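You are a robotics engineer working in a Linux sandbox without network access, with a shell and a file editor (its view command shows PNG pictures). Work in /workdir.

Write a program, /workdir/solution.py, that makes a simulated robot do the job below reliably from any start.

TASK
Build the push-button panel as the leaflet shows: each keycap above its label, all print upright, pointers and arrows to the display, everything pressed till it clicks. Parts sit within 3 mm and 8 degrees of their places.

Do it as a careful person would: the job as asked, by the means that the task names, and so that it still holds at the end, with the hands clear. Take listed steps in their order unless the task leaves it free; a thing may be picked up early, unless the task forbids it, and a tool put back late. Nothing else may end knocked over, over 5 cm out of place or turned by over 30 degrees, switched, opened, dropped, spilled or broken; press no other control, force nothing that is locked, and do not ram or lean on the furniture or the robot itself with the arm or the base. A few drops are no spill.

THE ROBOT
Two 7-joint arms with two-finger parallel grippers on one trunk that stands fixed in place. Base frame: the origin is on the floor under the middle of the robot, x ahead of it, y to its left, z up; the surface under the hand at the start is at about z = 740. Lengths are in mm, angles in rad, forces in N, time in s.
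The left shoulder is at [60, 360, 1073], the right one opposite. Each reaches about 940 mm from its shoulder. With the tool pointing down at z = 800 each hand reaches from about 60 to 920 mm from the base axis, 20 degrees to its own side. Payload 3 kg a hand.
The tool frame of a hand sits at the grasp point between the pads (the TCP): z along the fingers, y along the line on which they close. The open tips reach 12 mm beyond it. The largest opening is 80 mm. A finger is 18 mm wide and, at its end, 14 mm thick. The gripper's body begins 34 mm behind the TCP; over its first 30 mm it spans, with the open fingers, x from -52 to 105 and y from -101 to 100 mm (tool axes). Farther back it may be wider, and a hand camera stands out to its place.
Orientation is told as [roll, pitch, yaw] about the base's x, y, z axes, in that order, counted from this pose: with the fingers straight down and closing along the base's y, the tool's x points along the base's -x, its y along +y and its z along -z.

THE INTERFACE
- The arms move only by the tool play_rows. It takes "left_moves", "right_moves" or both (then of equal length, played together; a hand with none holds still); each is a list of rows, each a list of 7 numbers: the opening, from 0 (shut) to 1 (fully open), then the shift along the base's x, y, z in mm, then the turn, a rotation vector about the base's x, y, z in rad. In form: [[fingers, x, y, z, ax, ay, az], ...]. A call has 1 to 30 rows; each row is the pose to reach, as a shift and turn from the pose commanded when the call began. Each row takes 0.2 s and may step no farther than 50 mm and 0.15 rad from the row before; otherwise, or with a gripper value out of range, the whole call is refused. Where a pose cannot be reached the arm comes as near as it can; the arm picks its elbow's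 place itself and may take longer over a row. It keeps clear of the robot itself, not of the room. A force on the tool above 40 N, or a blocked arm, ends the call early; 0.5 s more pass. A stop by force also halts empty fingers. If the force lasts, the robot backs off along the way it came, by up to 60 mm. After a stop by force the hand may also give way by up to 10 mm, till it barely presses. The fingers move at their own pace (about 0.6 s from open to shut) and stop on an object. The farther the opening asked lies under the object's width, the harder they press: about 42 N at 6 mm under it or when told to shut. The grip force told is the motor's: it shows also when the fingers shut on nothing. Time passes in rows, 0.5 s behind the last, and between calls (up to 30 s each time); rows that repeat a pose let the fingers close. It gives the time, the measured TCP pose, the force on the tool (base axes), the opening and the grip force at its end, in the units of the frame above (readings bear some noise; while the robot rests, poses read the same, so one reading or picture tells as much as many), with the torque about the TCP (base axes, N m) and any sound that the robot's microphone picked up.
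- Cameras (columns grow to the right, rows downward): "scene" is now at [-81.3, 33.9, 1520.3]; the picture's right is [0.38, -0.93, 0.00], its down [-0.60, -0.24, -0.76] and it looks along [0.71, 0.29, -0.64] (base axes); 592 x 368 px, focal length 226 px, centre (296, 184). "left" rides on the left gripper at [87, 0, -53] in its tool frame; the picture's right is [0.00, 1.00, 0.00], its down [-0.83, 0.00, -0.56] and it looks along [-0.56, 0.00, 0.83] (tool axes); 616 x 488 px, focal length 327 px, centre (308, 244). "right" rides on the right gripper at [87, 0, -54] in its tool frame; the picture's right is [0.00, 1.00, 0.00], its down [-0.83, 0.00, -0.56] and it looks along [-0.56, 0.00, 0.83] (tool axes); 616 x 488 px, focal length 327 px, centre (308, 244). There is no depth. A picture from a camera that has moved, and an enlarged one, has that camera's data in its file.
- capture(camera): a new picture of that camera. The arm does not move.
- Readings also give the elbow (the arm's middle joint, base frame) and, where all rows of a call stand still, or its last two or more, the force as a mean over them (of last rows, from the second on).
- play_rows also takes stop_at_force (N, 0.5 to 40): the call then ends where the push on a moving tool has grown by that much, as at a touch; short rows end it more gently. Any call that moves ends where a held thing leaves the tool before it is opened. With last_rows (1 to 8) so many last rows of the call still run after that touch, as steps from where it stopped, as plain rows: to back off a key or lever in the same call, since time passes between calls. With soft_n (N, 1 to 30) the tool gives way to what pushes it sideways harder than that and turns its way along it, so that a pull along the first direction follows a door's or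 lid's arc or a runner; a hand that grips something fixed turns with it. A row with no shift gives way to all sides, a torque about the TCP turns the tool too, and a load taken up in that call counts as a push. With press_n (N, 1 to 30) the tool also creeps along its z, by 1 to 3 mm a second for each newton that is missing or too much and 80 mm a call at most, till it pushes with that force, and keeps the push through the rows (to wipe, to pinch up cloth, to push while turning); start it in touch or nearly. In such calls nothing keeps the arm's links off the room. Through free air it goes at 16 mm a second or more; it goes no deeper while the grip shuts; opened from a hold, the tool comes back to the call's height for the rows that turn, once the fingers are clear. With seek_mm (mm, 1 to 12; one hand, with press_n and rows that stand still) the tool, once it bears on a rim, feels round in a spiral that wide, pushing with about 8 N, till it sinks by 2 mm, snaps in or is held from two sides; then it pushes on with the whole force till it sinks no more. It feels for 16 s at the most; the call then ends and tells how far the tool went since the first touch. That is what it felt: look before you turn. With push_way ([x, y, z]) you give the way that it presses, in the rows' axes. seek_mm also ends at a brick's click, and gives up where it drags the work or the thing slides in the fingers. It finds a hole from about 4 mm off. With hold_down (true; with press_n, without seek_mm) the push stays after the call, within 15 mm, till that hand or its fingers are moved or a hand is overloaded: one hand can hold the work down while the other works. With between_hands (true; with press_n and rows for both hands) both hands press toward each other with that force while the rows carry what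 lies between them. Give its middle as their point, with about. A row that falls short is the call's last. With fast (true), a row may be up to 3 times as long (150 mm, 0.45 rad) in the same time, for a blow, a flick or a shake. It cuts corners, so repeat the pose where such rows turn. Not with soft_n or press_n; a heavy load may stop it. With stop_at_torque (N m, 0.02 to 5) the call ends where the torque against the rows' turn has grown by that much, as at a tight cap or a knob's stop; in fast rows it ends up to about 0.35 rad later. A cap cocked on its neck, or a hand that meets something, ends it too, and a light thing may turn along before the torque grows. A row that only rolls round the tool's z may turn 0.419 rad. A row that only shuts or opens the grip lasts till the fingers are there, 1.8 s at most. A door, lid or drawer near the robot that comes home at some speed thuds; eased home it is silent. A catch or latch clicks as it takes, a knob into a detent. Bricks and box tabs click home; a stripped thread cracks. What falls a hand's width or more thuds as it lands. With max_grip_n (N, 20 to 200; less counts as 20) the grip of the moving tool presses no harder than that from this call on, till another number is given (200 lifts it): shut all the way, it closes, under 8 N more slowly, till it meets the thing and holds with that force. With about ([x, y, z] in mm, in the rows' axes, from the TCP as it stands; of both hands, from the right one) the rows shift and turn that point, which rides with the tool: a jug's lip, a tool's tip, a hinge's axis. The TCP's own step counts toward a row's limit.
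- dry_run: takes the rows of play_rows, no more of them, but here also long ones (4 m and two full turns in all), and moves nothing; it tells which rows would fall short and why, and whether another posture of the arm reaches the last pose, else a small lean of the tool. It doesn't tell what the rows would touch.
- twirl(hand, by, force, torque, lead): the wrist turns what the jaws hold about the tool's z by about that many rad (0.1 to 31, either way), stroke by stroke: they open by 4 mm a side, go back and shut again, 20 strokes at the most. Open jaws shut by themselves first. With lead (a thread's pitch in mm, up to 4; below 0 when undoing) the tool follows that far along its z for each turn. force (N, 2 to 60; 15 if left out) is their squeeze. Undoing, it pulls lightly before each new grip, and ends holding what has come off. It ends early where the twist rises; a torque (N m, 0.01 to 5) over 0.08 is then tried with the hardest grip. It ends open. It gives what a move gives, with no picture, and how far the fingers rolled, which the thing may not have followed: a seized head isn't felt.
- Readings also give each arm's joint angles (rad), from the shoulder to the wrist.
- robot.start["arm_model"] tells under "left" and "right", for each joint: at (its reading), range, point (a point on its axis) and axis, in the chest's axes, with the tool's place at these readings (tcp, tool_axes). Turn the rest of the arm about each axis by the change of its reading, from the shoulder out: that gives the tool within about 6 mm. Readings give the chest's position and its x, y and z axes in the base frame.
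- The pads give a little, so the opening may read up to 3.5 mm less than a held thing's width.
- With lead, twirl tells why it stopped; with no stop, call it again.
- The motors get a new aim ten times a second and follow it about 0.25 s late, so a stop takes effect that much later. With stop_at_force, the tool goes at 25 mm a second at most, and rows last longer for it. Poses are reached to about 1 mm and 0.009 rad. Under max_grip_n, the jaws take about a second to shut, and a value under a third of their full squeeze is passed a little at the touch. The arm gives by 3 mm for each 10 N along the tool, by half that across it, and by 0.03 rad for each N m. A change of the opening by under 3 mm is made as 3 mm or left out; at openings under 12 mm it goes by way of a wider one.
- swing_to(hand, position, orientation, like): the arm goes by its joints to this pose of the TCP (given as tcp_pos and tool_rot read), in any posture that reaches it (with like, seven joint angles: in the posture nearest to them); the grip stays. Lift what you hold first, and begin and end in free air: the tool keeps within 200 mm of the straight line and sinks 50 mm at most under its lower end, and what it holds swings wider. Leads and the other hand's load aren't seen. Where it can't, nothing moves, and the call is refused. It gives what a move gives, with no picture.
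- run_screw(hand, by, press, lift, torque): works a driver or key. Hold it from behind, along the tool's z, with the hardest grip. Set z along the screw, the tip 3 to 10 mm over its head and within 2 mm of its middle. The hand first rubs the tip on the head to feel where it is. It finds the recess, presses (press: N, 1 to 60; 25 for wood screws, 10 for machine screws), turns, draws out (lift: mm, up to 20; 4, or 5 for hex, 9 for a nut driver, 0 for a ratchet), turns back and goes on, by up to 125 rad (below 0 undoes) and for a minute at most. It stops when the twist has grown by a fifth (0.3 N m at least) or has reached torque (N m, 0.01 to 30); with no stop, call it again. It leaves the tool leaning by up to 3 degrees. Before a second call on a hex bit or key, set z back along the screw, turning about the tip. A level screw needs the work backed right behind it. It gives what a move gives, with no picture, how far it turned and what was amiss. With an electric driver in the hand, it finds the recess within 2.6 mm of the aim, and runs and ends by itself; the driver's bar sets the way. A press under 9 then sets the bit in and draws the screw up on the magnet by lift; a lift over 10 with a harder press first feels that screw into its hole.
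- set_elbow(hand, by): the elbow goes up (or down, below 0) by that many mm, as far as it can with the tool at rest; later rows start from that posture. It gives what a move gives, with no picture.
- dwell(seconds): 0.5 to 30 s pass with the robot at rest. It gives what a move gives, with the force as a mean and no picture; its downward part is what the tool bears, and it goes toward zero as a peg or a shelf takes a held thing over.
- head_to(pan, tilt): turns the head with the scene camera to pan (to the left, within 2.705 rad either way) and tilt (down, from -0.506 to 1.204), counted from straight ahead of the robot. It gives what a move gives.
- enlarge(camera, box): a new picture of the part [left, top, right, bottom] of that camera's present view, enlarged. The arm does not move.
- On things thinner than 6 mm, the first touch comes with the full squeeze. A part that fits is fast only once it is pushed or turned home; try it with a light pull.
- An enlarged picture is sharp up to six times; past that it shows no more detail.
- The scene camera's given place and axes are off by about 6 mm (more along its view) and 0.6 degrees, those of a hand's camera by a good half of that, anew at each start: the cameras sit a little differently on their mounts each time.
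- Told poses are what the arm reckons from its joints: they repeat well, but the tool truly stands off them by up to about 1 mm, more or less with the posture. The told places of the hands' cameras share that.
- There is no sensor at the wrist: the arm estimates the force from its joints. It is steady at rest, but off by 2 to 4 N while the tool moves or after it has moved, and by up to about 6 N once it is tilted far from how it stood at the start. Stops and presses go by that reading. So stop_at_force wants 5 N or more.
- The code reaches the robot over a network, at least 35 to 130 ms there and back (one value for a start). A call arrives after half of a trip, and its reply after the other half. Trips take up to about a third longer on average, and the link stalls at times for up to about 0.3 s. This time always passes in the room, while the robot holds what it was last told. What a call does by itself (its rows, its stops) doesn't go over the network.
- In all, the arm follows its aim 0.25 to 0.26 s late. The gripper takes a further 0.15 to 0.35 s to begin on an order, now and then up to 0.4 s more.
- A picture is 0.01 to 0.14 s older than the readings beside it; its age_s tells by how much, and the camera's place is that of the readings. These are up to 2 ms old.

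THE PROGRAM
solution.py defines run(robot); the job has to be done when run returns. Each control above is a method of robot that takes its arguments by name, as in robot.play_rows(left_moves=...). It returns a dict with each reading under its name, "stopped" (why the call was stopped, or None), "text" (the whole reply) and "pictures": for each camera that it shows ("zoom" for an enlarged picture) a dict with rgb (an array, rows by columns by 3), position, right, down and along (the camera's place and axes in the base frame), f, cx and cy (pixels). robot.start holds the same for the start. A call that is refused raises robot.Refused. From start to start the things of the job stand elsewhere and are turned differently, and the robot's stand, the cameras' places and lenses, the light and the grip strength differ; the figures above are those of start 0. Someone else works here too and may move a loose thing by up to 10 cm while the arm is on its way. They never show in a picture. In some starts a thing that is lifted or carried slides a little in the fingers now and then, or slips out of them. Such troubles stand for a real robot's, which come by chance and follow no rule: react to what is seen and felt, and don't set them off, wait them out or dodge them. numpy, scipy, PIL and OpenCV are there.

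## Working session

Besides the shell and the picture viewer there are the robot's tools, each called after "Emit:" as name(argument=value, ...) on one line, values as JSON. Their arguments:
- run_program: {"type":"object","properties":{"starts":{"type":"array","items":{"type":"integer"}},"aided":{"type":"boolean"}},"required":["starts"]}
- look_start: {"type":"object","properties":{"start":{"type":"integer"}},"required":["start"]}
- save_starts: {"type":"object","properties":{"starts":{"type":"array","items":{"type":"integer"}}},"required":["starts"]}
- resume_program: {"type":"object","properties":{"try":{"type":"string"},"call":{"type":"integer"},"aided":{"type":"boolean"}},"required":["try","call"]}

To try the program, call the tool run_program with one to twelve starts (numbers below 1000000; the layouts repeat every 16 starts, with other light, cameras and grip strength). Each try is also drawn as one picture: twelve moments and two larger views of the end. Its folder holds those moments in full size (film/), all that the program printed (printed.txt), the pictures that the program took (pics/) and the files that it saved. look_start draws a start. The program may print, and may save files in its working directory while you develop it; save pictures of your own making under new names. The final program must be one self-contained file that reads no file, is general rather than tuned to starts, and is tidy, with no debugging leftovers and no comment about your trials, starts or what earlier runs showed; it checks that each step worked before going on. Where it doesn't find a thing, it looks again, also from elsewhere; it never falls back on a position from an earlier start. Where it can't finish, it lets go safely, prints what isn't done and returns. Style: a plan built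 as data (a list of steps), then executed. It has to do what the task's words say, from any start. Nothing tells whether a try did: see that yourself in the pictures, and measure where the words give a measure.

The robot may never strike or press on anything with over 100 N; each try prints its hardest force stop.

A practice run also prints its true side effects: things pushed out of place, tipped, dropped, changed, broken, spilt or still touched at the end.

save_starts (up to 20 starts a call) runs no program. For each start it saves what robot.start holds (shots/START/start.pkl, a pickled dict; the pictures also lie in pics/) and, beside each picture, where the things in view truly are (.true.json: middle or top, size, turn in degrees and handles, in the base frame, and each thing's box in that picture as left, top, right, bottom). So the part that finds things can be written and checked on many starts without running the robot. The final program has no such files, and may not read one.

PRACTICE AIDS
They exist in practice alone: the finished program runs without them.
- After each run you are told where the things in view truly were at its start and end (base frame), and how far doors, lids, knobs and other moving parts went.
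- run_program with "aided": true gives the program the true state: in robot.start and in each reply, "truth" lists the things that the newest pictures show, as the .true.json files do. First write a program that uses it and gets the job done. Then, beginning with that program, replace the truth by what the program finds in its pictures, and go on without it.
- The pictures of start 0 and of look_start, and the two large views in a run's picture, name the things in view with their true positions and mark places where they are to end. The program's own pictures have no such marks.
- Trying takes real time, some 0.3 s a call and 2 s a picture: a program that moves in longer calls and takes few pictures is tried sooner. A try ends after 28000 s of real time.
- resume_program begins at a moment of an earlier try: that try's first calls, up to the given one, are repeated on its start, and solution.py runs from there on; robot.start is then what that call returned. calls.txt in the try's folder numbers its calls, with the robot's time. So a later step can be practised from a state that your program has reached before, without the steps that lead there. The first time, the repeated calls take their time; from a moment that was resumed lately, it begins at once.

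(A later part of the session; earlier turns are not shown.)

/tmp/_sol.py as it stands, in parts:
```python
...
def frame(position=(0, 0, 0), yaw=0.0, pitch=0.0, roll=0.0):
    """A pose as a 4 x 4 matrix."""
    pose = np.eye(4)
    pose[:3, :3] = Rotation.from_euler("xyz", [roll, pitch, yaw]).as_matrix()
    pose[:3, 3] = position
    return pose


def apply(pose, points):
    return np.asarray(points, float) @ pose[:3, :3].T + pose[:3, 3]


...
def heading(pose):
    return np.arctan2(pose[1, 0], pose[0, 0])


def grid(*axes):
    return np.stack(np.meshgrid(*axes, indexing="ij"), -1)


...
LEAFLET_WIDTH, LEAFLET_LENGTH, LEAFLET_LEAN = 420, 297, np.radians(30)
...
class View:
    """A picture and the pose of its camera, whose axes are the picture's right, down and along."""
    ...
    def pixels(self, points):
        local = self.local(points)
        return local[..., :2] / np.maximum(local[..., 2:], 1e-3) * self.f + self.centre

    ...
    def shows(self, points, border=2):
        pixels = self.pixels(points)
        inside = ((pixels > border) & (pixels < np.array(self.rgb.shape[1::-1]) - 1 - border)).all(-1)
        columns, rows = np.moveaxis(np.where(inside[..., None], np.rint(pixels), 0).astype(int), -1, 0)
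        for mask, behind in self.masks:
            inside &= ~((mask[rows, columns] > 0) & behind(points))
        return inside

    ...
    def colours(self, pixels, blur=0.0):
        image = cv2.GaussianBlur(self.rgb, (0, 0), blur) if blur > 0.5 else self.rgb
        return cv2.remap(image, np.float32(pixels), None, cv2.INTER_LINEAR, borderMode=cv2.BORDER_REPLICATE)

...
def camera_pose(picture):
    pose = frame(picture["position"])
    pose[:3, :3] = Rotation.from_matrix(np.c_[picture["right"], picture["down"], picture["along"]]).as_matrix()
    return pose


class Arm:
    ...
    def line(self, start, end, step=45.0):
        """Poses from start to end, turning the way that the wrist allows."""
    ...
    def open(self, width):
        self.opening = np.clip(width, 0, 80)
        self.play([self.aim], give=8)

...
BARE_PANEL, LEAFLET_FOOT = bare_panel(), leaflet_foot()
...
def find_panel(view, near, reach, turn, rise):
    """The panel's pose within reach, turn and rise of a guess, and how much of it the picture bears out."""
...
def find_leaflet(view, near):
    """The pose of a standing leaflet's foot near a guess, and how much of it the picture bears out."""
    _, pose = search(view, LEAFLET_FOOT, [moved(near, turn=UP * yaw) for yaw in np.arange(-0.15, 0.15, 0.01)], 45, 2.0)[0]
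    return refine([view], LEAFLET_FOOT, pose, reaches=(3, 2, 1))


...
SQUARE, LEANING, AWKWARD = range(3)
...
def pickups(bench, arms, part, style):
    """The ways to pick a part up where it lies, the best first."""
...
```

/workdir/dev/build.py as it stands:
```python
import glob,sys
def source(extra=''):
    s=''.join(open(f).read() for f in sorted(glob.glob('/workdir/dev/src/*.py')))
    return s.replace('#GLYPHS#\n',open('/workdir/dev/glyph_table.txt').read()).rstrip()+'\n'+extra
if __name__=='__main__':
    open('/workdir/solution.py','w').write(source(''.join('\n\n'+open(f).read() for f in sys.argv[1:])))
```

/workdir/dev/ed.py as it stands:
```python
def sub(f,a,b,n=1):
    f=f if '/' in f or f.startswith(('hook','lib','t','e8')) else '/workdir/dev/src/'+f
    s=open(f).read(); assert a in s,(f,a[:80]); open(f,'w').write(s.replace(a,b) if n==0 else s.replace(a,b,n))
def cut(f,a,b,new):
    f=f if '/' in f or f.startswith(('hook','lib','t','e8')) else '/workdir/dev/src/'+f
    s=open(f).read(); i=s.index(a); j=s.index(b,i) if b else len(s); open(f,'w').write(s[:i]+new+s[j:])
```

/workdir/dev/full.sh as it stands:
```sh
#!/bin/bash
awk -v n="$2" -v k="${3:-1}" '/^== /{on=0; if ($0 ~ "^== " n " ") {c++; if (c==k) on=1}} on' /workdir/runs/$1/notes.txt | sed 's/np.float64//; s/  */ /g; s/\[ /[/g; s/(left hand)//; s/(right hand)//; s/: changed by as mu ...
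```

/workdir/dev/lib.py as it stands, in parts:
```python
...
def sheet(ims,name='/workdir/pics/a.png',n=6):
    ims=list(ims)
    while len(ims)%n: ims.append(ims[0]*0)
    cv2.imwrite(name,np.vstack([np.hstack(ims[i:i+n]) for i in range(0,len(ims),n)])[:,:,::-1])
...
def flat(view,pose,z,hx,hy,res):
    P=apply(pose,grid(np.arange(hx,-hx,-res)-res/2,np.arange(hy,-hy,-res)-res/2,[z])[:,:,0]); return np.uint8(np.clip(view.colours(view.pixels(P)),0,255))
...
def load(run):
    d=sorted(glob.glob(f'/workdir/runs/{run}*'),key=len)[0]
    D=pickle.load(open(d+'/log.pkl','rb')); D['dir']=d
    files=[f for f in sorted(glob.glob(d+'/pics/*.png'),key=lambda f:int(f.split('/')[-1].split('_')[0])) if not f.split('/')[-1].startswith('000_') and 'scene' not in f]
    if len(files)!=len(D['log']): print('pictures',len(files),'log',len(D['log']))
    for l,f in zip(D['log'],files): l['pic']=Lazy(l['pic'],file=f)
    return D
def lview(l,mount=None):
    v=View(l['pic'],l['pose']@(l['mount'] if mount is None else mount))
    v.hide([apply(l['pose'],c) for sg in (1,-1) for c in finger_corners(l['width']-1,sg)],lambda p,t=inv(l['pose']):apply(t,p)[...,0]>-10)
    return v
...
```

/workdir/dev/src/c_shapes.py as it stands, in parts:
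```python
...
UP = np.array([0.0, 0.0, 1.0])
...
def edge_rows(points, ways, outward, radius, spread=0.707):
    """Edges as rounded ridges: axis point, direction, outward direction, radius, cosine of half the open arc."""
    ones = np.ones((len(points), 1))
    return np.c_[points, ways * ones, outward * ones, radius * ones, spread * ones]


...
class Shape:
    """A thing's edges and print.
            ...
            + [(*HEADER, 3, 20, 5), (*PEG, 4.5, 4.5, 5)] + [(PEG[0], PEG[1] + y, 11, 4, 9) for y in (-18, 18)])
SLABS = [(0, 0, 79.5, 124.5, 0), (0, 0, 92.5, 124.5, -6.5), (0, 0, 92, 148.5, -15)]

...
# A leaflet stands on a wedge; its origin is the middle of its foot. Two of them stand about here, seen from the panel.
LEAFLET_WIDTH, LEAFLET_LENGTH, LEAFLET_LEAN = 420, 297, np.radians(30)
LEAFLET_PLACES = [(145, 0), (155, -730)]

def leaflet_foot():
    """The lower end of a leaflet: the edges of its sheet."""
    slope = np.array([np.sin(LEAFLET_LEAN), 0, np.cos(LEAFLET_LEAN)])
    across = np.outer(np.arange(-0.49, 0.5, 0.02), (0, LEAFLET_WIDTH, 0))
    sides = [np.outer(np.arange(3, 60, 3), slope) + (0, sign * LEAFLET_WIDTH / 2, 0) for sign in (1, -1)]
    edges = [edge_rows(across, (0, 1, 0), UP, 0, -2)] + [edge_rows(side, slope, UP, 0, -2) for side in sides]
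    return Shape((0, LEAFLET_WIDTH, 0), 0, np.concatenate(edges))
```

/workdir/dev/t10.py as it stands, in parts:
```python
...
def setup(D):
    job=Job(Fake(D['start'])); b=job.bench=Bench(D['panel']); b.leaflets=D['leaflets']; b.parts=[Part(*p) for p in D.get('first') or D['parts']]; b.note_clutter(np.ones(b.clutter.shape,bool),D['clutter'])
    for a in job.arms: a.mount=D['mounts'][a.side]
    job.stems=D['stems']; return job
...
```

```bash
cd /workdir/dev; ./full.sh 026_start39 1 | tail -22; python - <<'E'
from lib import *
D=load('026_start39')
for m in D['moves']:
    if m['step']=='1' and m['stopped']: print(m['stopped']); break
import glob
# statistics of pick lowerings
rows=[]
for d in sorted(glob.glob('/workdir/runs/02[2456]_*')):
    try: M=pickle.load(open(d+'/log.pkl','rb'))['moves']
    except Exception as e: continue
    for a,b,c in zip(M,M[1:],M[2:]):
        if a['tag']=='move<pick' and b['tag']=='move<lower':
            if b['stopped']: print(d[-12:],b['step'],b['side'],b['pose'][:3,3],(b['pose']-b['goal'])[:3,3],b['goal'][2,3].round(1),np.round(b['joints'],1),b['stopped'][:32])
            rows.append(b['goal'][2,3])
print(len(rows),np.percentile(rows,[0,5,50,95,100]))
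E
```

```text
sight 1 [625.17 -168.23 740.84] [-0. 0. -58.6]
 531.4 l move<pick [624.71 -168.11 769.65] err [-0.68 0.41 0.2 ] [1. -2. 0.] F [-0.2 -2.6 1. ] w 28.1 
 533.2 l move<lower [624.61 -168.21 754.85] err [-0.78 0.31 0.4 ] [1. -2. 0.] F [0.3 -1.8 0.5] w 28.1 
 534.3 l open<pick [624.71 -168.21 754.65] err [-0.68 0.31 0.2 ] [1. -2. 0.] F [0.5 -1.9 0.6] w 22.6 
pick True [0.26 0. -13.81] [-0.1 -0. -0. ]
 537.1 l follow<g [720.21 -19.41 804.15] err [-0.08 0.71 0.32] [-0. 3. -2.] F [-0.9 -3.5 0.6] w 22.6 [0.4 1. 0.2 1.2 -0.2 1. 0.6] 
check_hold [0.21 -0.07 -13.99] [-0.1 0.2 -0.1]
 538.0 l move<insert [719.71 -20.33 792.18] err [-0.52 0. -0.1 ] [-2. -3. -2.] F [-0.5 0. 0.9] w 22.6 
seat_here [-0.61 0.61 -0.21] [0.4 0.3 -0.1]
check_hold [2.15 -0.21 -15.04] [-0.6 -0.6 -0. ]
 539.0 l move<insert [718.06 -19.62 785.37] err [-0.35 0.19 0.14] [-2. 2. -1.] F [1.1 -1.4 -0.3] w 22.6 
 540.6 l move<lower [718.86 -19.52 778.47] err [0.45 0.29 1.54] [-2. -1. -1.] F [1.1 -2. 3.2] w 22.6 
 541.4 l push<insert [719.06 -19.82 778.37] err [0.93 -0.03 4.44] [-4. -3. -1.] F [-1.3 -0.9 9. ] w 22.6 
 542.1 l push<insert [719.26 -19.92 778.27] err [1.65 -0.27 7.34] [-4. -5. -1.] F [-2. 1.1 13.9] w 22.6 
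 542.9 l push<insert [719.26 -19.82 778.27] err [2.24 -0.5 10.34] [-6. -6. -1.] F [-3.2 0.2 16.5] w 22.6 
 543.7 l push<insert [719.26 -19.92 778.17] err [2.95 -0.85 13.24] [-6. -8. -1.] F [-2.9 1.1 20.7] w 22.6 
 544.5 l push<insert [719.06 -19.52 777.37] err [3.43 -0.78 15.44] [-8. -10. -1.] F [-3.2 1. 26.5] w 22.6 heard: snap 
 545.3 l ease<push [719.06 -19.52 777.37] err [-0.14 0.58 -0.23] [0. 0. 0.] F [0.6 -1.3 2.4] w 22.6 
 546.4 l open<let_go [719.06 -19.52 777.37] err [-0.14 0.58 -0.23] [0. 0. 0.] F [0.4 -1.3 2.2] w 29.6 
 547.4 l rise<let_go [719.06 -20.02 805.57] err [-0.14 0.08 -0.03] [-0. 2. -0.] F [0. -2.6 -1.4] w 29.6 
seat_here [0. 0. 0.] [0. 0. 0.]
inspect [0.8 0.2] CLICK
stopped in row 6 (left hand): the force on the tool changed by as much as was asked; the commanded pose now lies on the row's line, as far along as the tool got
/026_start29 display left [895.48 246.22 757.37] [0.5  0.21 2.03] 755.3 [-0.   1.3  0.2  0.9  0.   0.5 -0.7] stopped in row 5 (left hand): th
/026_start39 1 left [ 626.09 -168.21  757.7 ] [-0.03  1.11  3.07] 754.6 [ 0.5  1.2  0.4  1.  -0.5  1.  -0.1] stopped in row 6 (left hand): th
/026_start39 1 left [ 624.71 -169.27  758.21] [-0.71  0.1   3.71] 754.5 [ 0.5  1.2  0.4  1.  -0.4  1.  -0.1] stopped in row 6 (left hand): th
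/026_start39 1 left [ 624.96 -169.34  757.84] [-0.73 -0.54  2.78] 755.1 [ 0.5  1.2  0.4  1.  -0.4  1.  -0.1] stopped in row 6 (left hand): th
/026_start39 1 left [ 625.65 -168.41  757.66] [0.41 0.47 2.69] 755.0 [ 0.5  1.2  0.4  1.  -0.4  1.  -0.1] stopped in row 6 (left hand): th
/026_start39 1 left [ 625.21 -168.38  758.34] [-0.19  0.7   3.73] 754.6 [ 0.6  1.2  0.4  1.  -0.4  1.  -0.1] stopped in row 6 (left hand): th
/026_start39 1 left [ 625.21 -169.07  757.9 ] [-0.3  -0.11  3.29] 754.6 [ 0.6  1.2  0.3  1.  -0.4  1.  -0.1] stopped in row 6 (left hand): th
/026_start39 1 left [ 625.46 -168.21  757.97] [-0.06  0.77  3.31] 754.7 [ 0.6  1.2  0.3  1.  -0.4  1.  -0.1] stopped in row 6 (left hand): th
384 [750.96 752.92 754.29 755.9  775.27]
```

```bash
cd /workdir/dev; ./full.sh 026_start39 1 | grep -E "plan_tr|lower|move<pick" | cut -c1-150; python - <<'E'
from lib import *
D=load('026_start39')
L=[l for l in D['log'] if l['step']=='1']
print([(l['n'],l['tag'],l['side']) for l in L][:14])
ims=[]
for l in [L[0],L[1],L[2]]:
    im=l['pic']['rgb']; ims.append(cv2.resize(im,(462,366)))
sheet(ims,n=3)
E
grep -n "" ../runs/026_start39/calls.txt | sed -n '1,3p'
```

```text
plan_transfer 1 [626.21 -169.86 740.02] [0. 0. -58.7] ('left', '[0. 0. 13.6] [0. 0. 0.]', 12, 6, (9.4), True)
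 384.4 l move<pick [626.29 -168.31 769.6 ] err [0.17 1.01 -0.03] [2. -3. 2.] F [-0.7 -1.8 2.2] w 34.4 
 386.4 l move<lower [626.09 -168.21 757.7 ] err [-0.03 1.11 3.07] [4. -3. 2.] F [-1.5 -0.6 1.7] w 34.4 stopped in row 6 
plan_transfer 1 [625.44 -168.7 740.6 ] [0. -0. -58.6] ('left', '[0. 0. 13.6] [0. 0. 0.]', 8, 6, (7.8), True)
 405.6 l move<pick [624.51 -169.57 769.21] err [-0.91 -0.2 -0.29] [-3. 6. -2.] F [1.6 -1.8 1.3] w 31.4 
 407.4 l move<lower [624.71 -169.27 758.21] err [-0.71 0.1 3.71] [-1. 5. -2.] F [0.9 -1.4 0.8] w 31.4 stopped in row 6 
plan_transfer 1 [624.96 -169.04 740.84] [-0. -0. -58.6] ('left', '[0. 0. 13.6] [0. 0. 0.]', 8, 6, (7.5), True)
 426.1 l move<pick [625.26 -168.94 769.54] err [-0.43 -0.14 -0.52] [-2. -7. 5.] F [-0.4 -0.9 0.8] w 31.4 
 428.2 l move<lower [624.96 -169.34 757.84] err [-0.73 -0.54 2.78] [-1. -6. 5.] F [-0.7 -0.3 2.2] w 31.4 stopped in row 6 
plan_transfer 1 [625.2 -168.83 741.18] [0. 0. -58.7] ('left', '[0. 0. 13.6] [0. 0. 0.]', 8, 6, (7.7), True)
 447.5 l move<pick [625.55 -168.31 769.36] err [0.31 0.57 -0.61] [-2. 3. -4.] F [1.2 -0.9 1.6] w 31.4 
 449.6 l move<lower [625.65 -168.41 757.66] err [0.41 0.47 2.69] [-1. 2. -4.] F [0.9 -1.6 1.3] w 31.4 stopped in row 6 
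plan_transfer 1 [625.28 -168.74 741.08] [-0. 0. -58.7] ('left', '[0. 0. 13.6] [0. 0. 0.]', 8, 6, (7.8), True)
 468.7 l move<pick [625.61 -168.28 769.34] err [0.21 0.8 -0.27] [-0. -0. -2.] F [0. -1.2 0.3] w 31.4 
 470.6 l move<lower [625.21 -168.38 758.34] err [-0.19 0.7 3.73] [-0. -0. -2.] F [1.2 -1.2 1.1] w 31.4 stopped in row 6 
plan_transfer 1 [625.43 -168.83 741.04] [-0. 0. -58.6] ('left', '[0. 0. 13.6] [0. 0. 0.]', 8, 6, (7.7), True)
 489.8 l move<pick [625.61 -168.87 769.6 ] err [0.1 0.09 -0.01] [-3. -2. 4.] F [1.1 -3.2 1. ] w 31.4 
 491.6 l move<lower [625.21 -169.07 757.9 ] err [-0.3 -0.11 3.29] [-3. -2. 5.] F [1.4 -1.7 1.1] w 31.4 stopped in row 6 
plan_transfer 1 [625.38 -168.75 740.71] [-0. 0. -58.6] ('left', '[0. 0. 13.6] [0. 0. 0.]', 8, 6, (7.8), True)
 510.3 l move<pick [625.76 -168.01 769.77] err [0.24 0.97 0.11] [-1. 3. -2.] F [0. -0.8 -0.8] w 31.4 
 512.2 l move<lower [625.46 -168.21 757.97] err [-0.06 0.77 3.31] [-0. 2. -2.] F [-0.2 -1.8 0.2] w 31.4 stopped in row 6 
plan_transfer 1 [625.54 -168.66 741.09] [0. 0. -58.6] ('left', '[0. 0. 13.6] [0. 0. 0.]', 5, 6, (7.8), True)
 531.4 l move<pick [624.71 -168.11 769.65] err [-0.68 0.41 0.2 ] [1. -2. 0.] F [-0.2 -2.6 1. ] w 28.1 
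 533.2 l move<lower [624.61 -168.21 754.85] err [-0.78 0.31 0.4 ] [1. -2. 0.] F [0.3 -1.8 0.5] w 28.1 
 540.6 l move<lower [718.86 -19.52 778.47] err [0.45 0.29 1.54] [-2. -1. -1.] F [1.1 -2. 3.2] w 22.6 
[(182, 'sight', 'left'), (183, 'scan', 'right'), (184, 'scan', 'right'), (185, 'scan', 'right'), (186, 'sight', 'left'), (187, 'scan', 'right'), (188, 'scan', 'right'), (189, 'scan', 'right'), (190, 'sight', 'left'), (191, 'scan', 'right'), (192, 'scan', 'right'), (193, 'scan', 'right'), (194, 'scan', 'right'), (195, 'sight', 'left')]
1:1 8.3 s play_rows
2:2 9.9 s play_rows
3:3 10.0 s capture
```

View /workdir/pics/a.png

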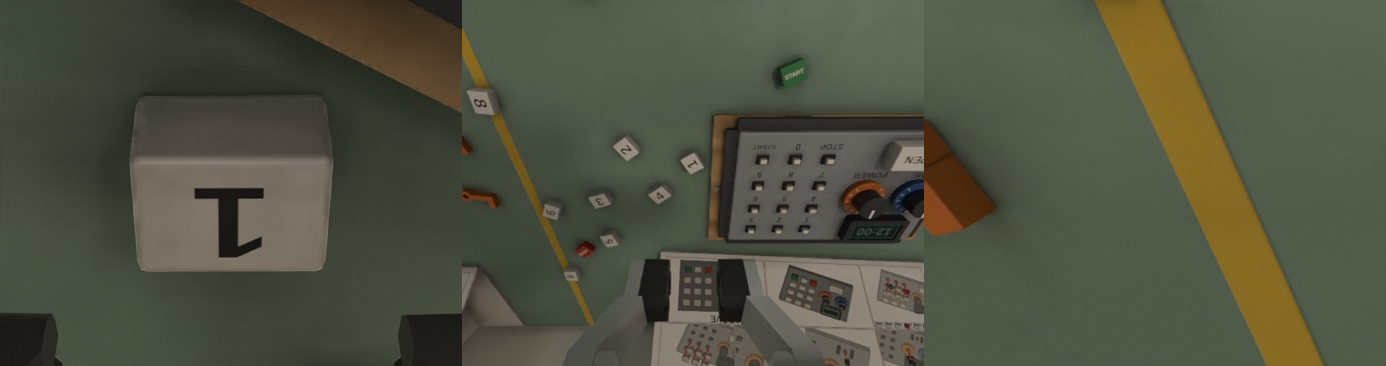

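```bash
cd /workdir/dev; python - <<'E'
from lib import *
D=load('026_start39'); P=D['panel']; print(P[:3,3],heading(P))
L=[l for l in D['log'] if l['step']=='1']
for l in L[:1]+[L[4]]:
    v=lview(l)
    for z in (-20,-15):
        ys=np.arange(-156,-140,0.25); 
        for x in (-52,-58):
            pts=apply(P,np.c_[ys*0+x,ys,ys*0+z]); ok=v.shows(pts)
            c=v.colours(v.pixels(pts)[None])[0]; r=c[:,0]-c[:,1]; k=np.argmax(np.diff(r)*ok[1:]); print(l['n'],z,x,ys[k]+.125,ok.mean())
    print(v.eye, apply(inv(P),v.eye))
ims=[]
C=[l for l in D['log'] if l['tag']=='scan' and not l['args']]
for l in C[:10]:
    v=lview(l); pts=apply(P,[(0,-148.5,-15)])
    if v.shows(pts,30).all():
        im=flat(v,P@frame((0,-140,0)),-15,110,30,0.3); im=np.ascontiguousarray(im)
        cv2.line(im,(int((30+8.5)/.3),0),(int((30+8.5)/.3),120),(255,0,255),1); ims.append(im); print(l['n'],apply(inv(P),v.eye))
sheet(ims,n=len(ims))
import json,glob
for f in glob.glob('/workdir/shots/7/pics/*.true.json')[:1]:
    print([ (t['name'],t.get('size')) for t in json.load(open(f))['things'] if 'key' not in t['name']])
E
```

```text
[664.48   4.76 760.02] 0.0026689441218959308
182 -20 -52 -155.875 0.078125
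182 -20 -58 -155.875 0.0
182 -15 -52 -151.125 0.328125
182 -15 -58 -155.625 0.09375
[580.19 -95.17 832.63] [-84.56 -99.7   72.62]
186 -20 -52 -155.875 0.078125
186 -20 -58 -155.875 0.0
186 -15 -52 -151.375 0.328125
186 -15 -58 -155.125 0.109375
[580.57 -93.98 834.03] [-84.17 -98.51  74.01]
55 [-339.91   89.81  280.12]
96 [-58.56 -89.8  280.35]
107 [ -59.16 -370.8   280.85]
117 [-338.26 -369.39  279.85]
125 [-339.46  -90.6   280.35]
183 [-178.21 -172.61  240.05]
187 [-179.11 -174.01  240.45]
[('time dial ring', [46.0, 46.0, 8.0]), ('power dial ring', [46.0, 46.0, 8.0]), ('pointer knob', [30.0, 30.0, 18.0]), ('pointer knob', [30.0, 30.0, 18.0])]
```

View /workdir/pics/a.png

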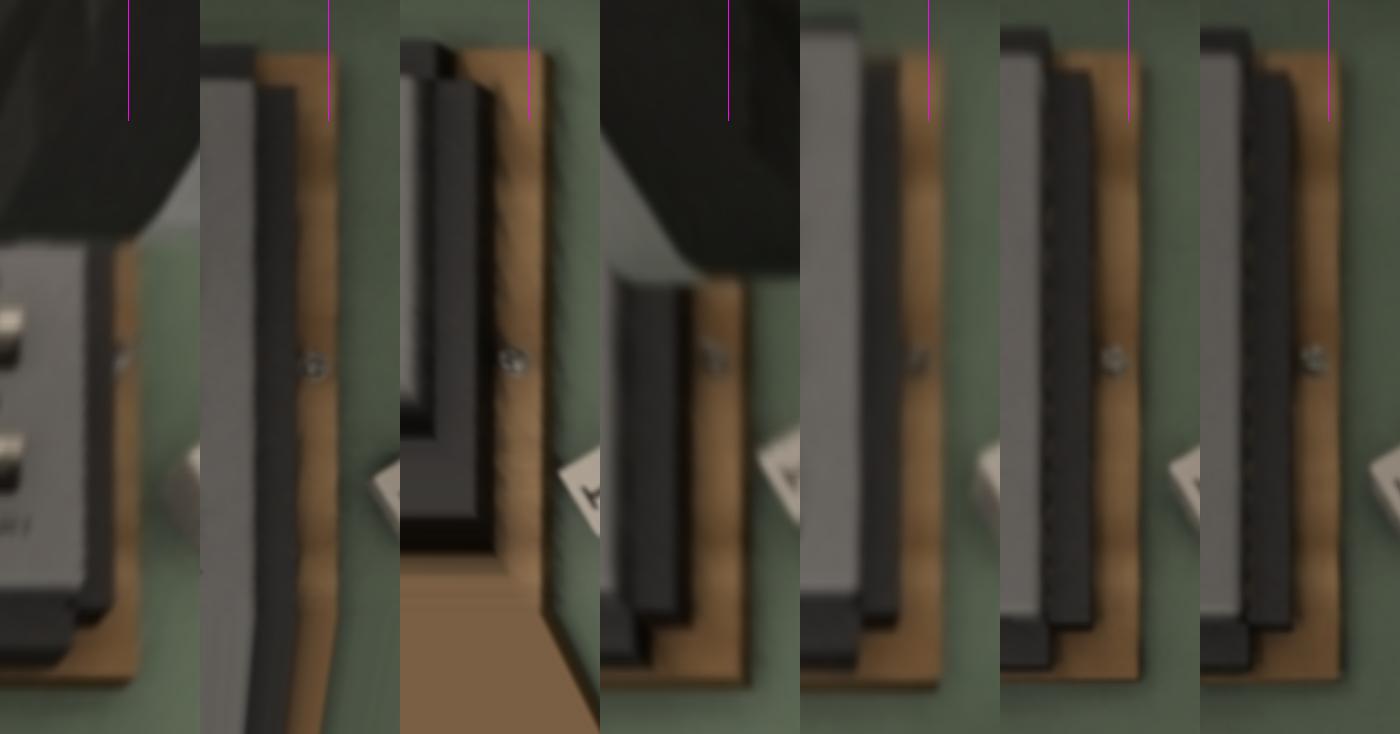

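```bash
cd /workdir/dev; cat > t34.py <<'E'
from lib import *
from scipy.ndimage import maximum_filter
V=[]
for r in ('026_start39','026_start17','026_start30','026_start27'):
    D=load(r)
    for l in D['log']:
        if l['tag'] in('scan','sight_labels') and not l['args'] and l['step'] is None and l['side']=='left' or l['tag']=='scan' and not l['args'] and l['step'] is None:
            V.append((lview(l,D['mounts'][l['side']]),D['panel']))
print(len(V))
us=np.arange(70,160,0.5); zs=np.arange(-21,3,0.5)
ims=[]
for axis,sg in ((1,1),(1,-1),(0,1),(0,-1)):
    S=np.zeros((len(zs),len(us))); N=S*0+1e-6
    for v,P in V:
        t=np.arange(-60,61,10.)
        G=grid(zs,us*sg,t); pts=np.stack([G[...,2],G[...,1],G[...,0]] if axis else [G[...,1],G[...,2],G[...,0]],-1); W=apply(P,pts).reshape(len(zs),-1,3)
        g=np.hypot(*(norm(cv2.Sobel(v.rgb,cv2.CV_32F,*w),axis=2) for w in((1,0),(0,1)))); g=g/(cv2.dilate(np.float32(g),np.ones((5,5)))+25)
        s=cv2.remap(np.float32(g),np.float32(v.pixels(W)),None,cv2.INTER_LINEAR); ok=v.shows(W)
        S+=(s**3*ok).reshape(len(zs),len(us),-1).sum(2); N+=ok.reshape(len(zs),len(us),-1).sum(2)
    S/=N; pk=np.argwhere(S==maximum_filter(S,9)); pk=sorted(pk,key=lambda p:-S[tuple(p)])[:7]
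    print(axis,sg,[(float(us[j]),float(zs[i]),round(float(S[i,j]),2)) for i,j in pk])
E
python t34.py
```

```text
64
1 1 [(124.5, -1.5, 0.48), (137.5, -6.5, 0.38), (151.0, -15.0, 0.35), (139.5, -21.0, 0.21), (152.0, -20.0, 0.2), (144.0, -6.5, 0.2), (144.0, -14.5, 0.18)]
1 -1 [(124.5, -1.0, 0.44), (138.0, -7.0, 0.33), (151.0, -15.0, 0.29), (143.5, -13.5, 0.26), (152.0, -19.5, 0.23), (140.0, -21.0, 0.21), (99.5, 0.5, 0.2)]
0 1 [(79.5, -1.5, 0.48), (92.0, -5.5, 0.33), (149.0, -14.5, 0.29), (97.0, -13.5, 0.26), (104.5, -18.5, 0.25), (139.5, -10.0, 0.19), (137.0, -7.5, 0.19)]
0 -1 [(80.0, -2.0, 0.46), (93.0, -7.0, 0.3), (92.5, -14.0, 0.26), (95.0, -11.5, 0.25), (83.5, 2.0, 0.2), (88.0, -19.5, 0.2), (96.5, -17.5, 0.19)]
```

```bash
cd /workdir/dev; python - <<'E'
from ed import *
sub('c_shapes.py','SLABS = [(0, 0, 79.5, 124.5, 0), (0, 0, 92.5, 124.5, -6.5), (0, 0, 92, 148.5, -15)]','SLABS = [(0, 0, 79.5, 124.5, 0), (0, 0, 92.5, 124.5, -6.5), (0, 0, 80, 138, -6.5), (0, 0, 93, 151.5, -15)]')
E
cat > t35.py <<'E'
from lib import *
for s in range(16):
    st=pickle.load(open(f'/workdir/shots/{s}/start.pkl','rb'))
    fits=[find_panel(View(p,camera_pose(p)),frame((680,0,760)),240,0.13,0) for p in st['pictures'].values()]
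    print(s,[(f[0][:2,3].round().astype(int).tolist(),round(f[1],2)) for f in fits])
E
python t35.py; python - <<'E'
from t10 import *
for r in ('026_start21','022_start5'):
    D=load(r); job=setup(D); b=job.bench
    print(r,b.panel[:3,3],{k:(v[:3,3],heading(v)) for k,v in b.leaflets.items()})
    sp=[p for p in b.parts if p.name=='spring'][0]; print(sp.pose[:3,3],[(p.name,p.pose[:2,3]) for p in b.parts if norm(p.middle-sp.middle)<110])
    for st in (SQUARE,LEANING,AWKWARD):
        o=pickups(b,job.arms,sp,st); print(st,len(o),[(np.degrees(Rotation.from_matrix((sp.pose@t.grip)[:3,:3]).as_euler('xyz')).round()[1:],round(t.width),t.play,round(t.cost,1)) for t in o[:4]])
E
./full.sh 022_start5 spring | grep -v "^ " | head
```

```text
0 [([668, 112], np.float64(0.78)), ([671, 102], np.float64(0.74)), ([665, 103], np.float64(0.65))]
1 [([715, 57], np.float64(0.8)), ([717, 53], np.float64(0.57)), ([710, 57], np.float64(0.63))]
2 [([723, 55], np.float64(0.81)), ([720, 58], np.float64(0.67)), ([714, 51], np.float64(0.7))]
3 [([709, -36], np.float64(0.82)), ([715, -56], np.float64(0.59)), ([718, -45], np.float64(0.74))]
4 [([657, 11], np.float64(0.78)), ([663, 7], np.float64(0.84)), ([667, 8], np.float64(0.62))]
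5 [([672, 108], np.float64(0.82)), ([669, 108], np.float64(0.71)), ([670, 105], np.float64(0.7))]
6 [([714, -2], np.float64(0.82)), ([713, 8], np.float64(0.78)), ([718, 4], np.float64(0.6))]
7 [([668, 14], np.float64(0.75)), ([668, 4], np.float64(0.66)), ([672, 7], np.float64(0.72))]
8 [([665, -44], np.float64(0.74)), ([667, -41], np.float64(0.75)), ([667, -50], np.float64(0.64))]
9 [([718, -97], np.float64(0.82)), ([720, -93], np.float64(0.73)), ([716, -95], np.float64(0.69))]
10 [([718, -50], np.float64(0.8)), ([713, -40], np.float64(0.75)), ([711, -43], np.float64(0.73))]
11 [([666, -39], np.float64(0.75)), ([672, -41], np.float64(0.7)), ([670, -47], np.float64(0.66))]
12 [([642, 5], np.float64(0.79)), ([662, 8], np.float64(0.48)), ([666, 6], np.float64(0.72))]
13 [([666, -37], np.float64(0.76)), ([663, -41], np.float64(0.66)), ([667, -47], np.float64(0.76))]
14 [([664, 114], np.float64(0.76)), ([667, 99], np.float64(0.67)), ([667, 104], np.float64(0.71))]
15 [([663, 99], np.float64(0.78)), ([664, 107], np.float64(0.71)), ([668, 103], np.float64(0.71))]
026_start21 [665.11 105.78 759.84] {(145, 0): (array([807.78,  99.87, 739.84]), np.float64(0.008136980098185389)), (155, -730): (array([ 828.95, -631.22,  739.84]), np.float64(0.0032218787229886573))}
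[885.3  339.63 739.84] [('spring', array([885.3 , 339.63]))]
0 0 []
1 0 []
2 0 []
022_start5 [665.1  105.5  760.24] {(145, 0): (array([807.55,  91.12, 740.24]), np.float64(0.000940860144474544)), (155, -730): (array([ 824.08, -632.31,  740.24]), np.float64(-0.0025715680295869438))}
[883.22 338.1  740.24] [('spring', array([883.22, 338.1 ]))]
0 0 []
1 0 []
2 8 [(array([ 52., 129.]), 42, 8, np.float64(16.2)), (array([ 52., 124.]), 42, 8, np.float64(16.3)), (array([ 52., 134.]), 42, 5, np.float64(16.7)), (array([ 52., 139.]), 42, 8, np.float64(17.8))]
== spring 49
plan_transfer spring [883.22 338.1 740.24] [-0. -0. 93.8] ('left', '[8.46 -12.08 16.11] [-0. 51.6 35. ]', 8, 10, (18.9), False)
sight spring [884.14 339.63 739.46] [-0. -0. 36.9]
pick True [12.76 0. -10.57] [51.5 1.7 -91.5]
check_hold [13.72 0.21 -10.88] [53.3 1.6 -92.5]
plan_transfer spring [489.42 -19.17 740.24] [0. 0. -147.3] ('left', '[0. 0. 13.6] [0. 0. 30.]', 12, 6, (6.5), True)
sight spring [489.34 -18.48 739.83] [0. -0. -0.3]
pick True [-0.97 0. -13.85] [0.1 0.1 117. ]
check_hold [-0.58 0.08 -14.2 ] [0.8 -0.2 116.9]
seat_here [-0.4 0.37 0.09] [-0.1 -0.1 -0.2]
```

```bash
cd /workdir/dev; python - <<'E'
from lib import *
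import collections
R=collections.defaultdict(list)
for d in sorted(glob.glob('/workdir/runs/0[12]*')):
    try: D=pickle.load(open(d+'/log.pkl','rb')); L=D['leaflets']
    except Exception: continue
    s=int(d.split('start')[1])
    if (145,0) in L: 
        l=inv(D['panel'])@L[(145,0)]; R[s%16].append((d[14:17],s,*l[:2,3].round().astype(int).tolist()))
for k in sorted(R): print(k,R[k])
ims=[]
for r in ('026_start21','022_start5'):
    D=load(r); lf=D['leaflets'][(145,0)]
    C=[l for l in D['log'] if l['tag']=='scan' and not l['args']][:2]
    for l in C:
        v=lview(l); im=np.ascontiguousarray(l['pic']['rgb'])
        for p in v.pixels(apply(lf,LEAFLET_FOOT.edges[:,:3])): cv2.circle(im,tuple(int(a*8) for a in p),7,(255,0,255),-1,cv2.LINE_AA,3)
        ims.append(im[::-1,::-1])
sheet(ims,n=2)
E
```

```text
0 [('017', 0, 164, 0), ('018', 0, 163, 9), ('023', 16, 163, 7), ('024', 16, 162, 7)]
1 [('019', 1, 153, -14), ('026', 17, 152, -14)]
2 [('015', 2, 124, -15), ('016', 2, 125, -15), ('023', 18, 125, -15), ('025', 18, 125, -15)]
3 [('016', 3, 161, 2), ('022', 3, 161, 2), ('026', 19, 160, -4)]
4 [('017', 4, 161, 1), ('023', 20, 161, 2), ('026', 36, 161, -5)]
5 [('016', 5, 142, -14), ('019', 5, 142, -14), ('022', 5, 142, -14), ('026', 21, 143, -7)]
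6 [('016', 6, 157, 4), ('022', 6, 156, 4), ('026', 22, 156, 5)]
7 [('017', 7, 139, -10), ('023', 23, 137, -11), ('026', 39, 137, -11)]
8 [('017', 8, 154, 16), ('023', 24, 153, 17)]
9 [('017', 9, 161, 2), ('018', 9, 162, 2), ('023', 25, 160, 2)]
10 [('017', 10, 160, 3), ('018', 10, 161, 2), ('019', 10, 161, 2), ('022', 10, 161, 2), ('026', 26, 161, 2)]
11 [('017', 11, 154, 33), ('026', 27, 151, 44)]
12 [('017', 12, 145, -30), ('018', 12, 144, -30), ('026', 28, 144, -31)]
13 [('017', 13, 141, 13), ('019', 13, 142, 13), ('026', 29, 141, 12)]
14 [('017', 14, 159, 6), ('018', 14, 158, 7), ('026', 30, 158, 7)]
15 [('017', 15, 161, -7), ('026', 31, 160, -6)]
```

View /workdir/pics/a.png

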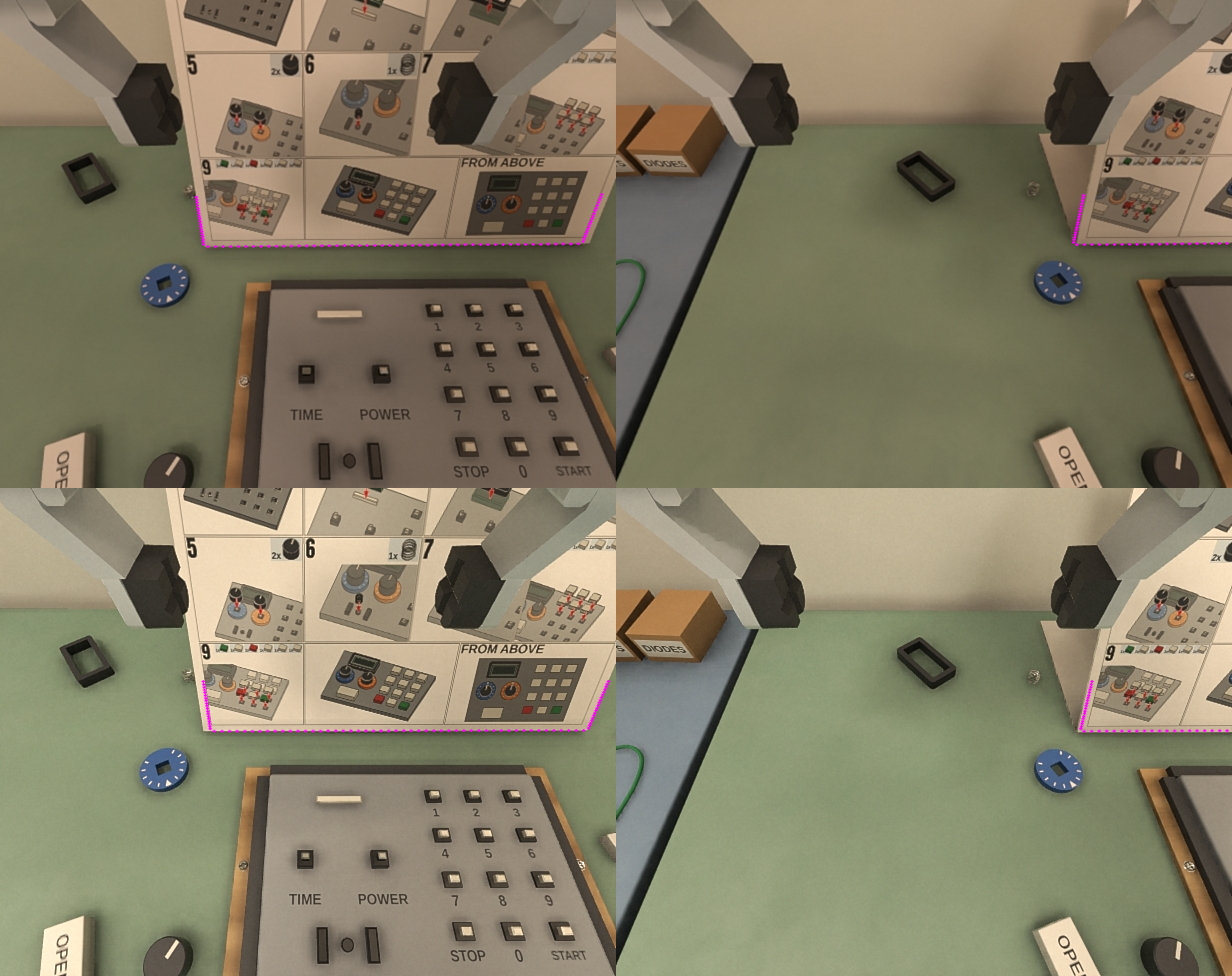

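```bash
cd /workdir/dev; python - <<'E'
from lib import *
from scipy.signal import find_peaks
slope=np.array([np.sin(LEAFLET_LEAN),0,np.cos(LEAFLET_LEAN)])
for r in ('026_start21','022_start5','026_start27','026_start19','026_start22','026_start28'):
    D=load(r); lf=D['leaflets'][(145,0)]
    for l in [l for l in D['log'] if l['tag']=='scan' and not l['args']][:6]:
        v=lview(l); out=[]
        for sg in (1,-1):
            ys=np.arange(196,228,0.25)*sg; pts=apply(lf,np.arange(10,60,2)[:,None,None]*slope+ys[None,:,None]*(0,1,0))
            if not v.shows(pts).all(): continue
            c=v.colours(v.pixels(pts)).mean(0); g=norm(np.gradient(c,axis=0),axis=1); pk=find_peaks(g,prominence=0.6)[0]
            out.append([(float(ys[k]),round(float(np.sign(np.gradient(c.sum(1))[k])*g[k]),1)) for k in pk])
        if out: print(r,apply(inv(lf),v.eye)[:2].round(),out)
E
```

```text
026_start21 [-202.   97.] [[(198.5, -1.7), (201.0, 7.2), (210.0, -14.1)]]
026_start21 [-202.  378.] [[(197.5, 5.9), (206.75, -7.4)]]
026_start21 [-480.  378.] [[(198.5, 4.5), (207.5, -6.3), (211.5, 0.7)]]
026_start21 [-483.   99.] [[(198.0, -0.9), (201.25, 4.7), (210.25, -10.7), (223.25, 1.4)]]
026_start21 [-203.  -84.] [[(202.5, -1.5), (204.75, 7.0), (213.75, -10.6)], [(-204.25, -4.3), (-206.5, 4.1), (-214.5, -12.3)]]
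026_start21 [-204. -364.] [[(-199.0, -4.2), (-201.0, 4.3), (-209.5, -14.1)]]
022_start5 [-202.  105.] [[(206.75, -2.5), (208.75, 11.1), (217.75, -20.5)]]
022_start5 [-201.  386.] [[(202.0, -2.1), (204.0, 10.0), (213.25, -10.6)]]
022_start5 [-481.  385.] [[(201.5, -1.1), (204.75, 7.2), (213.75, -9.2)]]
022_start5 [-482.  105.] [[(205.0, -1.1), (208.0, 7.0), (216.75, -14.4)]]
022_start5 [-202.  -76.] [[(212.5, 5.5), (221.75, -9.6)], [(-199.0, 2.6), (-207.0, -9.5)]]
022_start5 [-203. -356.] [[(-202.25, -10.9)]]
026_start27 [-211.   43.] [[(197.5, 8.2), (206.5, -15.1)], [(-207.75, -4.4), (-210.0, 4.6), (-218.0, -12.7)]]
026_start27 [-214.  324.] [[(203.0, -9.9), (219.75, -1.1)]]
026_start27 [-495.  321.] [[(203.25, -5.4), (218.0, -1.7)]]
026_start27 [-492.   41.] [[(205.0, -11.7)]]
026_start27 [-210. -136.] [[(-207.0, -4.2), (-209.0, 4.5), (-217.25, -14.7)]]
026_start27 [-208. -417.] [[(-204.0, -4.0), (-206.25, 4.4), (-214.5, -14.5)]]
026_start19 [-220.   94.] [[(208.0, 5.3), (217.0, -10.6)], [(-199.25, -2.2), (-202.0, 2.4), (-210.0, -8.8)]]
026_start19 [-221.  373.] [[(202.0, 4.6), (211.75, -5.7)]]
026_start19 [-501.  372.] [[(202.25, 3.0), (210.75, -4.0)]]
026_start19 [-500.   93.] [[(205.5, 3.0), (214.0, -7.5)]]
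026_start19 [-220.  -86.] [[(205.5, -1.5), (207.75, 6.6), (216.75, -10.4)], [(-198.25, -4.1), (-200.5, 4.2), (-208.5, -13.1)]]
026_start19 [-219. -367.] [[(-204.5, -13.2)]]
026_start22 [-220.   73.] [[(199.25, -2.5), (201.0, 9.4), (210.0, -15.9)], [(-206.25, -5.2), (-208.25, 5.4), (-216.5, -13.0)]]
026_start22 [-236.  353.] [[(197.0, 9.5), (206.0, -10.3)]]
026_start22 [-515.  336.] [[(198.0, 6.2), (206.75, -6.9), (215.0, -1.2), (220.5, -1.5)]]
026_start22 [-499.   57.] [[(197.5, -1.1), (200.75, 6.2), (209.75, -11.5)]]
026_start22 [-210. -107.] [[(200.0, -2.3), (202.0, 9.9), (210.75, -13.2)], [(-205.5, -5.8), (-207.25, 6.0), (-215.5, -15.7)]]
026_start22 [-194. -387.] [[(-200.0, -6.1), (-202.0, 6.1), (-210.25, -16.1)]]
026_start28 [-200.  126.] [[(210.0, -9.8), (212.75, 12.0)]]
026_start28 [-192.  408.] [[(205.75, -7.9), (208.25, 9.5), (223.0, -1.6)]]
026_start28 [-481.  136.] [[(210.0, -6.2), (213.0, 7.1)]]
026_start28 [-206.  -53.] [[(212.75, -4.4), (215.75, 4.9)], []]
026_start28 [-215. -334.] [[]]
```

```bash
cd /workdir/dev; python - <<'E'
from ed import *
cut('c_shapes.py','def leaflet_foot():',None,'''def leaflet_foot():
    """The lower end of a leaflet: the edges of its sheet and of the frame printed on it."""
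    slope = np.array([np.sin(LEAFLET_LEAN), 0, np.cos(LEAFLET_LEAN)])
    edges = []
    for inset in (0, 9.7):
        start, half = LEAFLET_RAISE * UP + inset * slope, np.array([0, LEAFLET_WIDTH / 2 - inset, 0])
        edges.append(edge_rows(start + np.outer(np.arange(-0.98, 1, 0.04), half), (0, 1, 0), UP, 0, -2))
        edges += [edge_rows(start + np.outer(np.arange(3, 60, 3), slope) + side, slope, UP, 0, -2)
                  for side in (half, -half)]
    return Shape((0, LEAFLET_WIDTH, 0), 0, np.concatenate(edges))


''')
sub('c_shapes.py','LEAFLET_WIDTH, LEAFLET_LENGTH, LEAFLET_LEAN = 420, 297, np.radians(30)','LEAFLET_WIDTH, LEAFLET_LENGTH, LEAFLET_LEAN, LEAFLET_RAISE = 420, 297, np.radians(30), 4')
E
cat > t36.py <<'E'
from lib import *
import collections
R=collections.defaultdict(list)
for d in sorted(glob.glob('/workdir/runs/02[2-6]*'))+sorted(glob.glob('/workdir/runs/017*')):
    try: D=load(d[14:])
    except Exception: continue
    s=int(d.split('start')[1]); P=D['panel']; out=[]
    for l in [l for l in D['log'] if l['tag']=='scan' and not l['args']][:8]:
        v=lview(l)
        for place in LEAFLET_PLACES:
            near=P@frame((*place,-20)); ends=apply(near,grid([0,30],[-210,210],[0]))
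            if v.shows(ends,40).all(0).any() and norm(near[0,3]-v.eye[0])<300:
                pose,share=find_leaflet(v,near); out.append('%d,%d %.2f'%(*(inv(P)@pose)[:2,3].round(),share))
    R[s%16].append((s,out))
for k in sorted(R):
    for s,o in R[k]: print(k,s,' | '.join(o))
E
python t36.py 2>&1 | grep -v pictures
```

```text
0 16 159,5 0.76 | 160,6 0.88 | 160,4 0.78 | 157,5 0.82 | 156,-737 0.82
0 16 159,5 0.80 | 161,5 0.89 | 161,4 0.77 | 159,5 0.79 | 157,-736 0.83
0 0 160,7 0.77 | 159,6 0.89
1 17 150,-15 0.76 | 150,-15 0.87 | 151,-16 0.64 | 149,-17 0.62 | 157,-735 0.78
2 18 123,-16 0.65 | 123,-17 0.90 | 122,-17 0.75 | 123,-16 0.81 | 157,-736 0.88
2 18 122,-16 0.65 | 124,-16 0.79 | 122,-17 0.76 | 123,-18 0.56 | 158,-737 0.77
3 3 157,0 0.89 | 157,1 0.99 | 157,0 0.77 | 156,0 0.76 | 157,-735 0.88
3 19 157,1 0.75 | 155,1 0.91 | 158,-1 0.81 | 156,-1 0.78 | 157,-735 0.79
4 20 157,0 0.81 | 159,0 0.74 | 157,0 0.85 | 156,0 0.78 | 156,-736 0.77
4 36 157,1 0.86 | 158,0 0.80 | 157,-1 0.73 | 157,0 0.74 | 157,-736 0.81
4 4 157,0 0.81 | 160,0 0.84 | 157,-1 0.82 | 156,-3 0.62 | 155,-737 0.90
5 5 139,-8 0.84 | 138,-7 0.91 | 138,-8 0.66 | 139,-8 0.60 | 157,-735 0.77
5 21 139,-8 0.80 | 140,-7 0.94 | 138,-9 0.81 | 139,-8 0.80 | 157,-737 0.72
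6 6 152,3 0.87 | 152,3 0.93 | 153,3 0.88 | 154,2 0.78 | 158,-736 0.76
6 22 152,3 0.83 | 153,3 0.76 | 151,-1 0.61 | 150,2 0.84 | 156,-735 0.82
7 23 134,-13 0.85 | 134,-13 0.92 | 134,-14 0.76 | 133,-15 0.54 | 156,-737 0.78
7 39 134,-13 0.68 | 135,-13 0.96 | 134,-13 0.85 | 135,-17 0.57 | 159,-739 0.75
7 7 136,-12 0.73 | 134,-12 0.89 | 134,-14 0.81 | 135,-14 0.80 | 159,-735 0.79
8 24 150,22 0.86 | 150,22 0.90 | 150,22 0.86 | 152,22 0.76 | 159,-735 0.69
8 8 151,22 0.56 | 151,25 0.48 | 150,22 0.79 | 148,22 0.81 | 155,-735 0.79
9 25 157,0 0.90 | 157,0 0.96 | 157,0 0.80 | 158,0 0.75 | 157,-737 0.71
9 9 157,1 0.80 | 158,1 0.66 | 157,-1 0.76
10 10 157,1 0.81 | 157,1 0.93 | 157,-1 0.82 | 157,0 0.75 | 156,-736 0.76
10 26 157,-1 0.74 | 158,0 0.74 | 157,0 0.81 | 161,1 0.79 | 160,-733 0.75
10 10 156,1 0.86 | 155,1 0.81
11 27 148,48 0.64 | 149,48 0.67 | 150,46 0.62 | 150,39 0.80 | 159,-737 0.53
11 11 151,39 0.65 | 150,46 0.55 | 150,38 0.77 | 150,47 0.51 | 156,-737 0.74
12 28 139,45 0.42 | 142,-23 0.65 | 139,35 0.56 | 134,43 0.36 | 155,-737 0.76
12 12 139,45 0.38 | 140,45 0.50
13 29 138,17 0.73 | 140,18 0.75 | 138,17 0.80 | 137,17 0.77 | 156,-734 0.78
13 13 138,18 0.87 | 137,18 0.83 | 139,18 0.72 | 139,17 0.56 | 158,-734 0.77
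14 30 154,5 0.86 | 153,5 0.80 | 155,4 0.81 | 155,5 0.79 | 157,-737 0.74
14 14 155,4 0.85 | 155,5 0.99
15 31 156,0 0.75 | 157,0 0.85 | 156,0 0.79 | 157,0 0.75 | 157,-737 0.70
15 15 156,0 0.76 | 159,-1 0.88 | 157,-1 0.79 | 154,-2 0.81 | 154,-739 0.70
```

```bash
cd /workdir/dev; python - <<'E'
from lib import *
ims=[]
for r in ('026_start27','026_start28'):
    D=load(r); P=D['panel']
    C=[l for l in D['log'] if l['tag']=='scan' and not l['args']]
    for l in (C[0],C[4]):
        v=lview(l); im=np.ascontiguousarray(l['pic']['rgb']); lf,share=find_leaflet(v,P@frame((145,0,-20))); print((inv(P)@lf)[:2,3],heading(lf),share)
        for p in v.pixels(apply(lf,LEAFLET_FOOT.edges[:,:3])): cv2.circle(im,tuple(int(a*8) for a in p),7,(255,0,255),-1,cv2.LINE_AA,3)
        ims.append(im[::-1,::-1][:330])
sheet(ims,n=2)
E
```

```text
[147.98  47.87] -0.010957503079840572 0.6420454545454546
[150.21  45.5 ] -0.009241193466346538 0.6204379562043796
[139.21  45.15] 0.033027344403064623 0.42045454545454547
[138.58  35.24] 0.03583345994230175 0.5594405594405595
```

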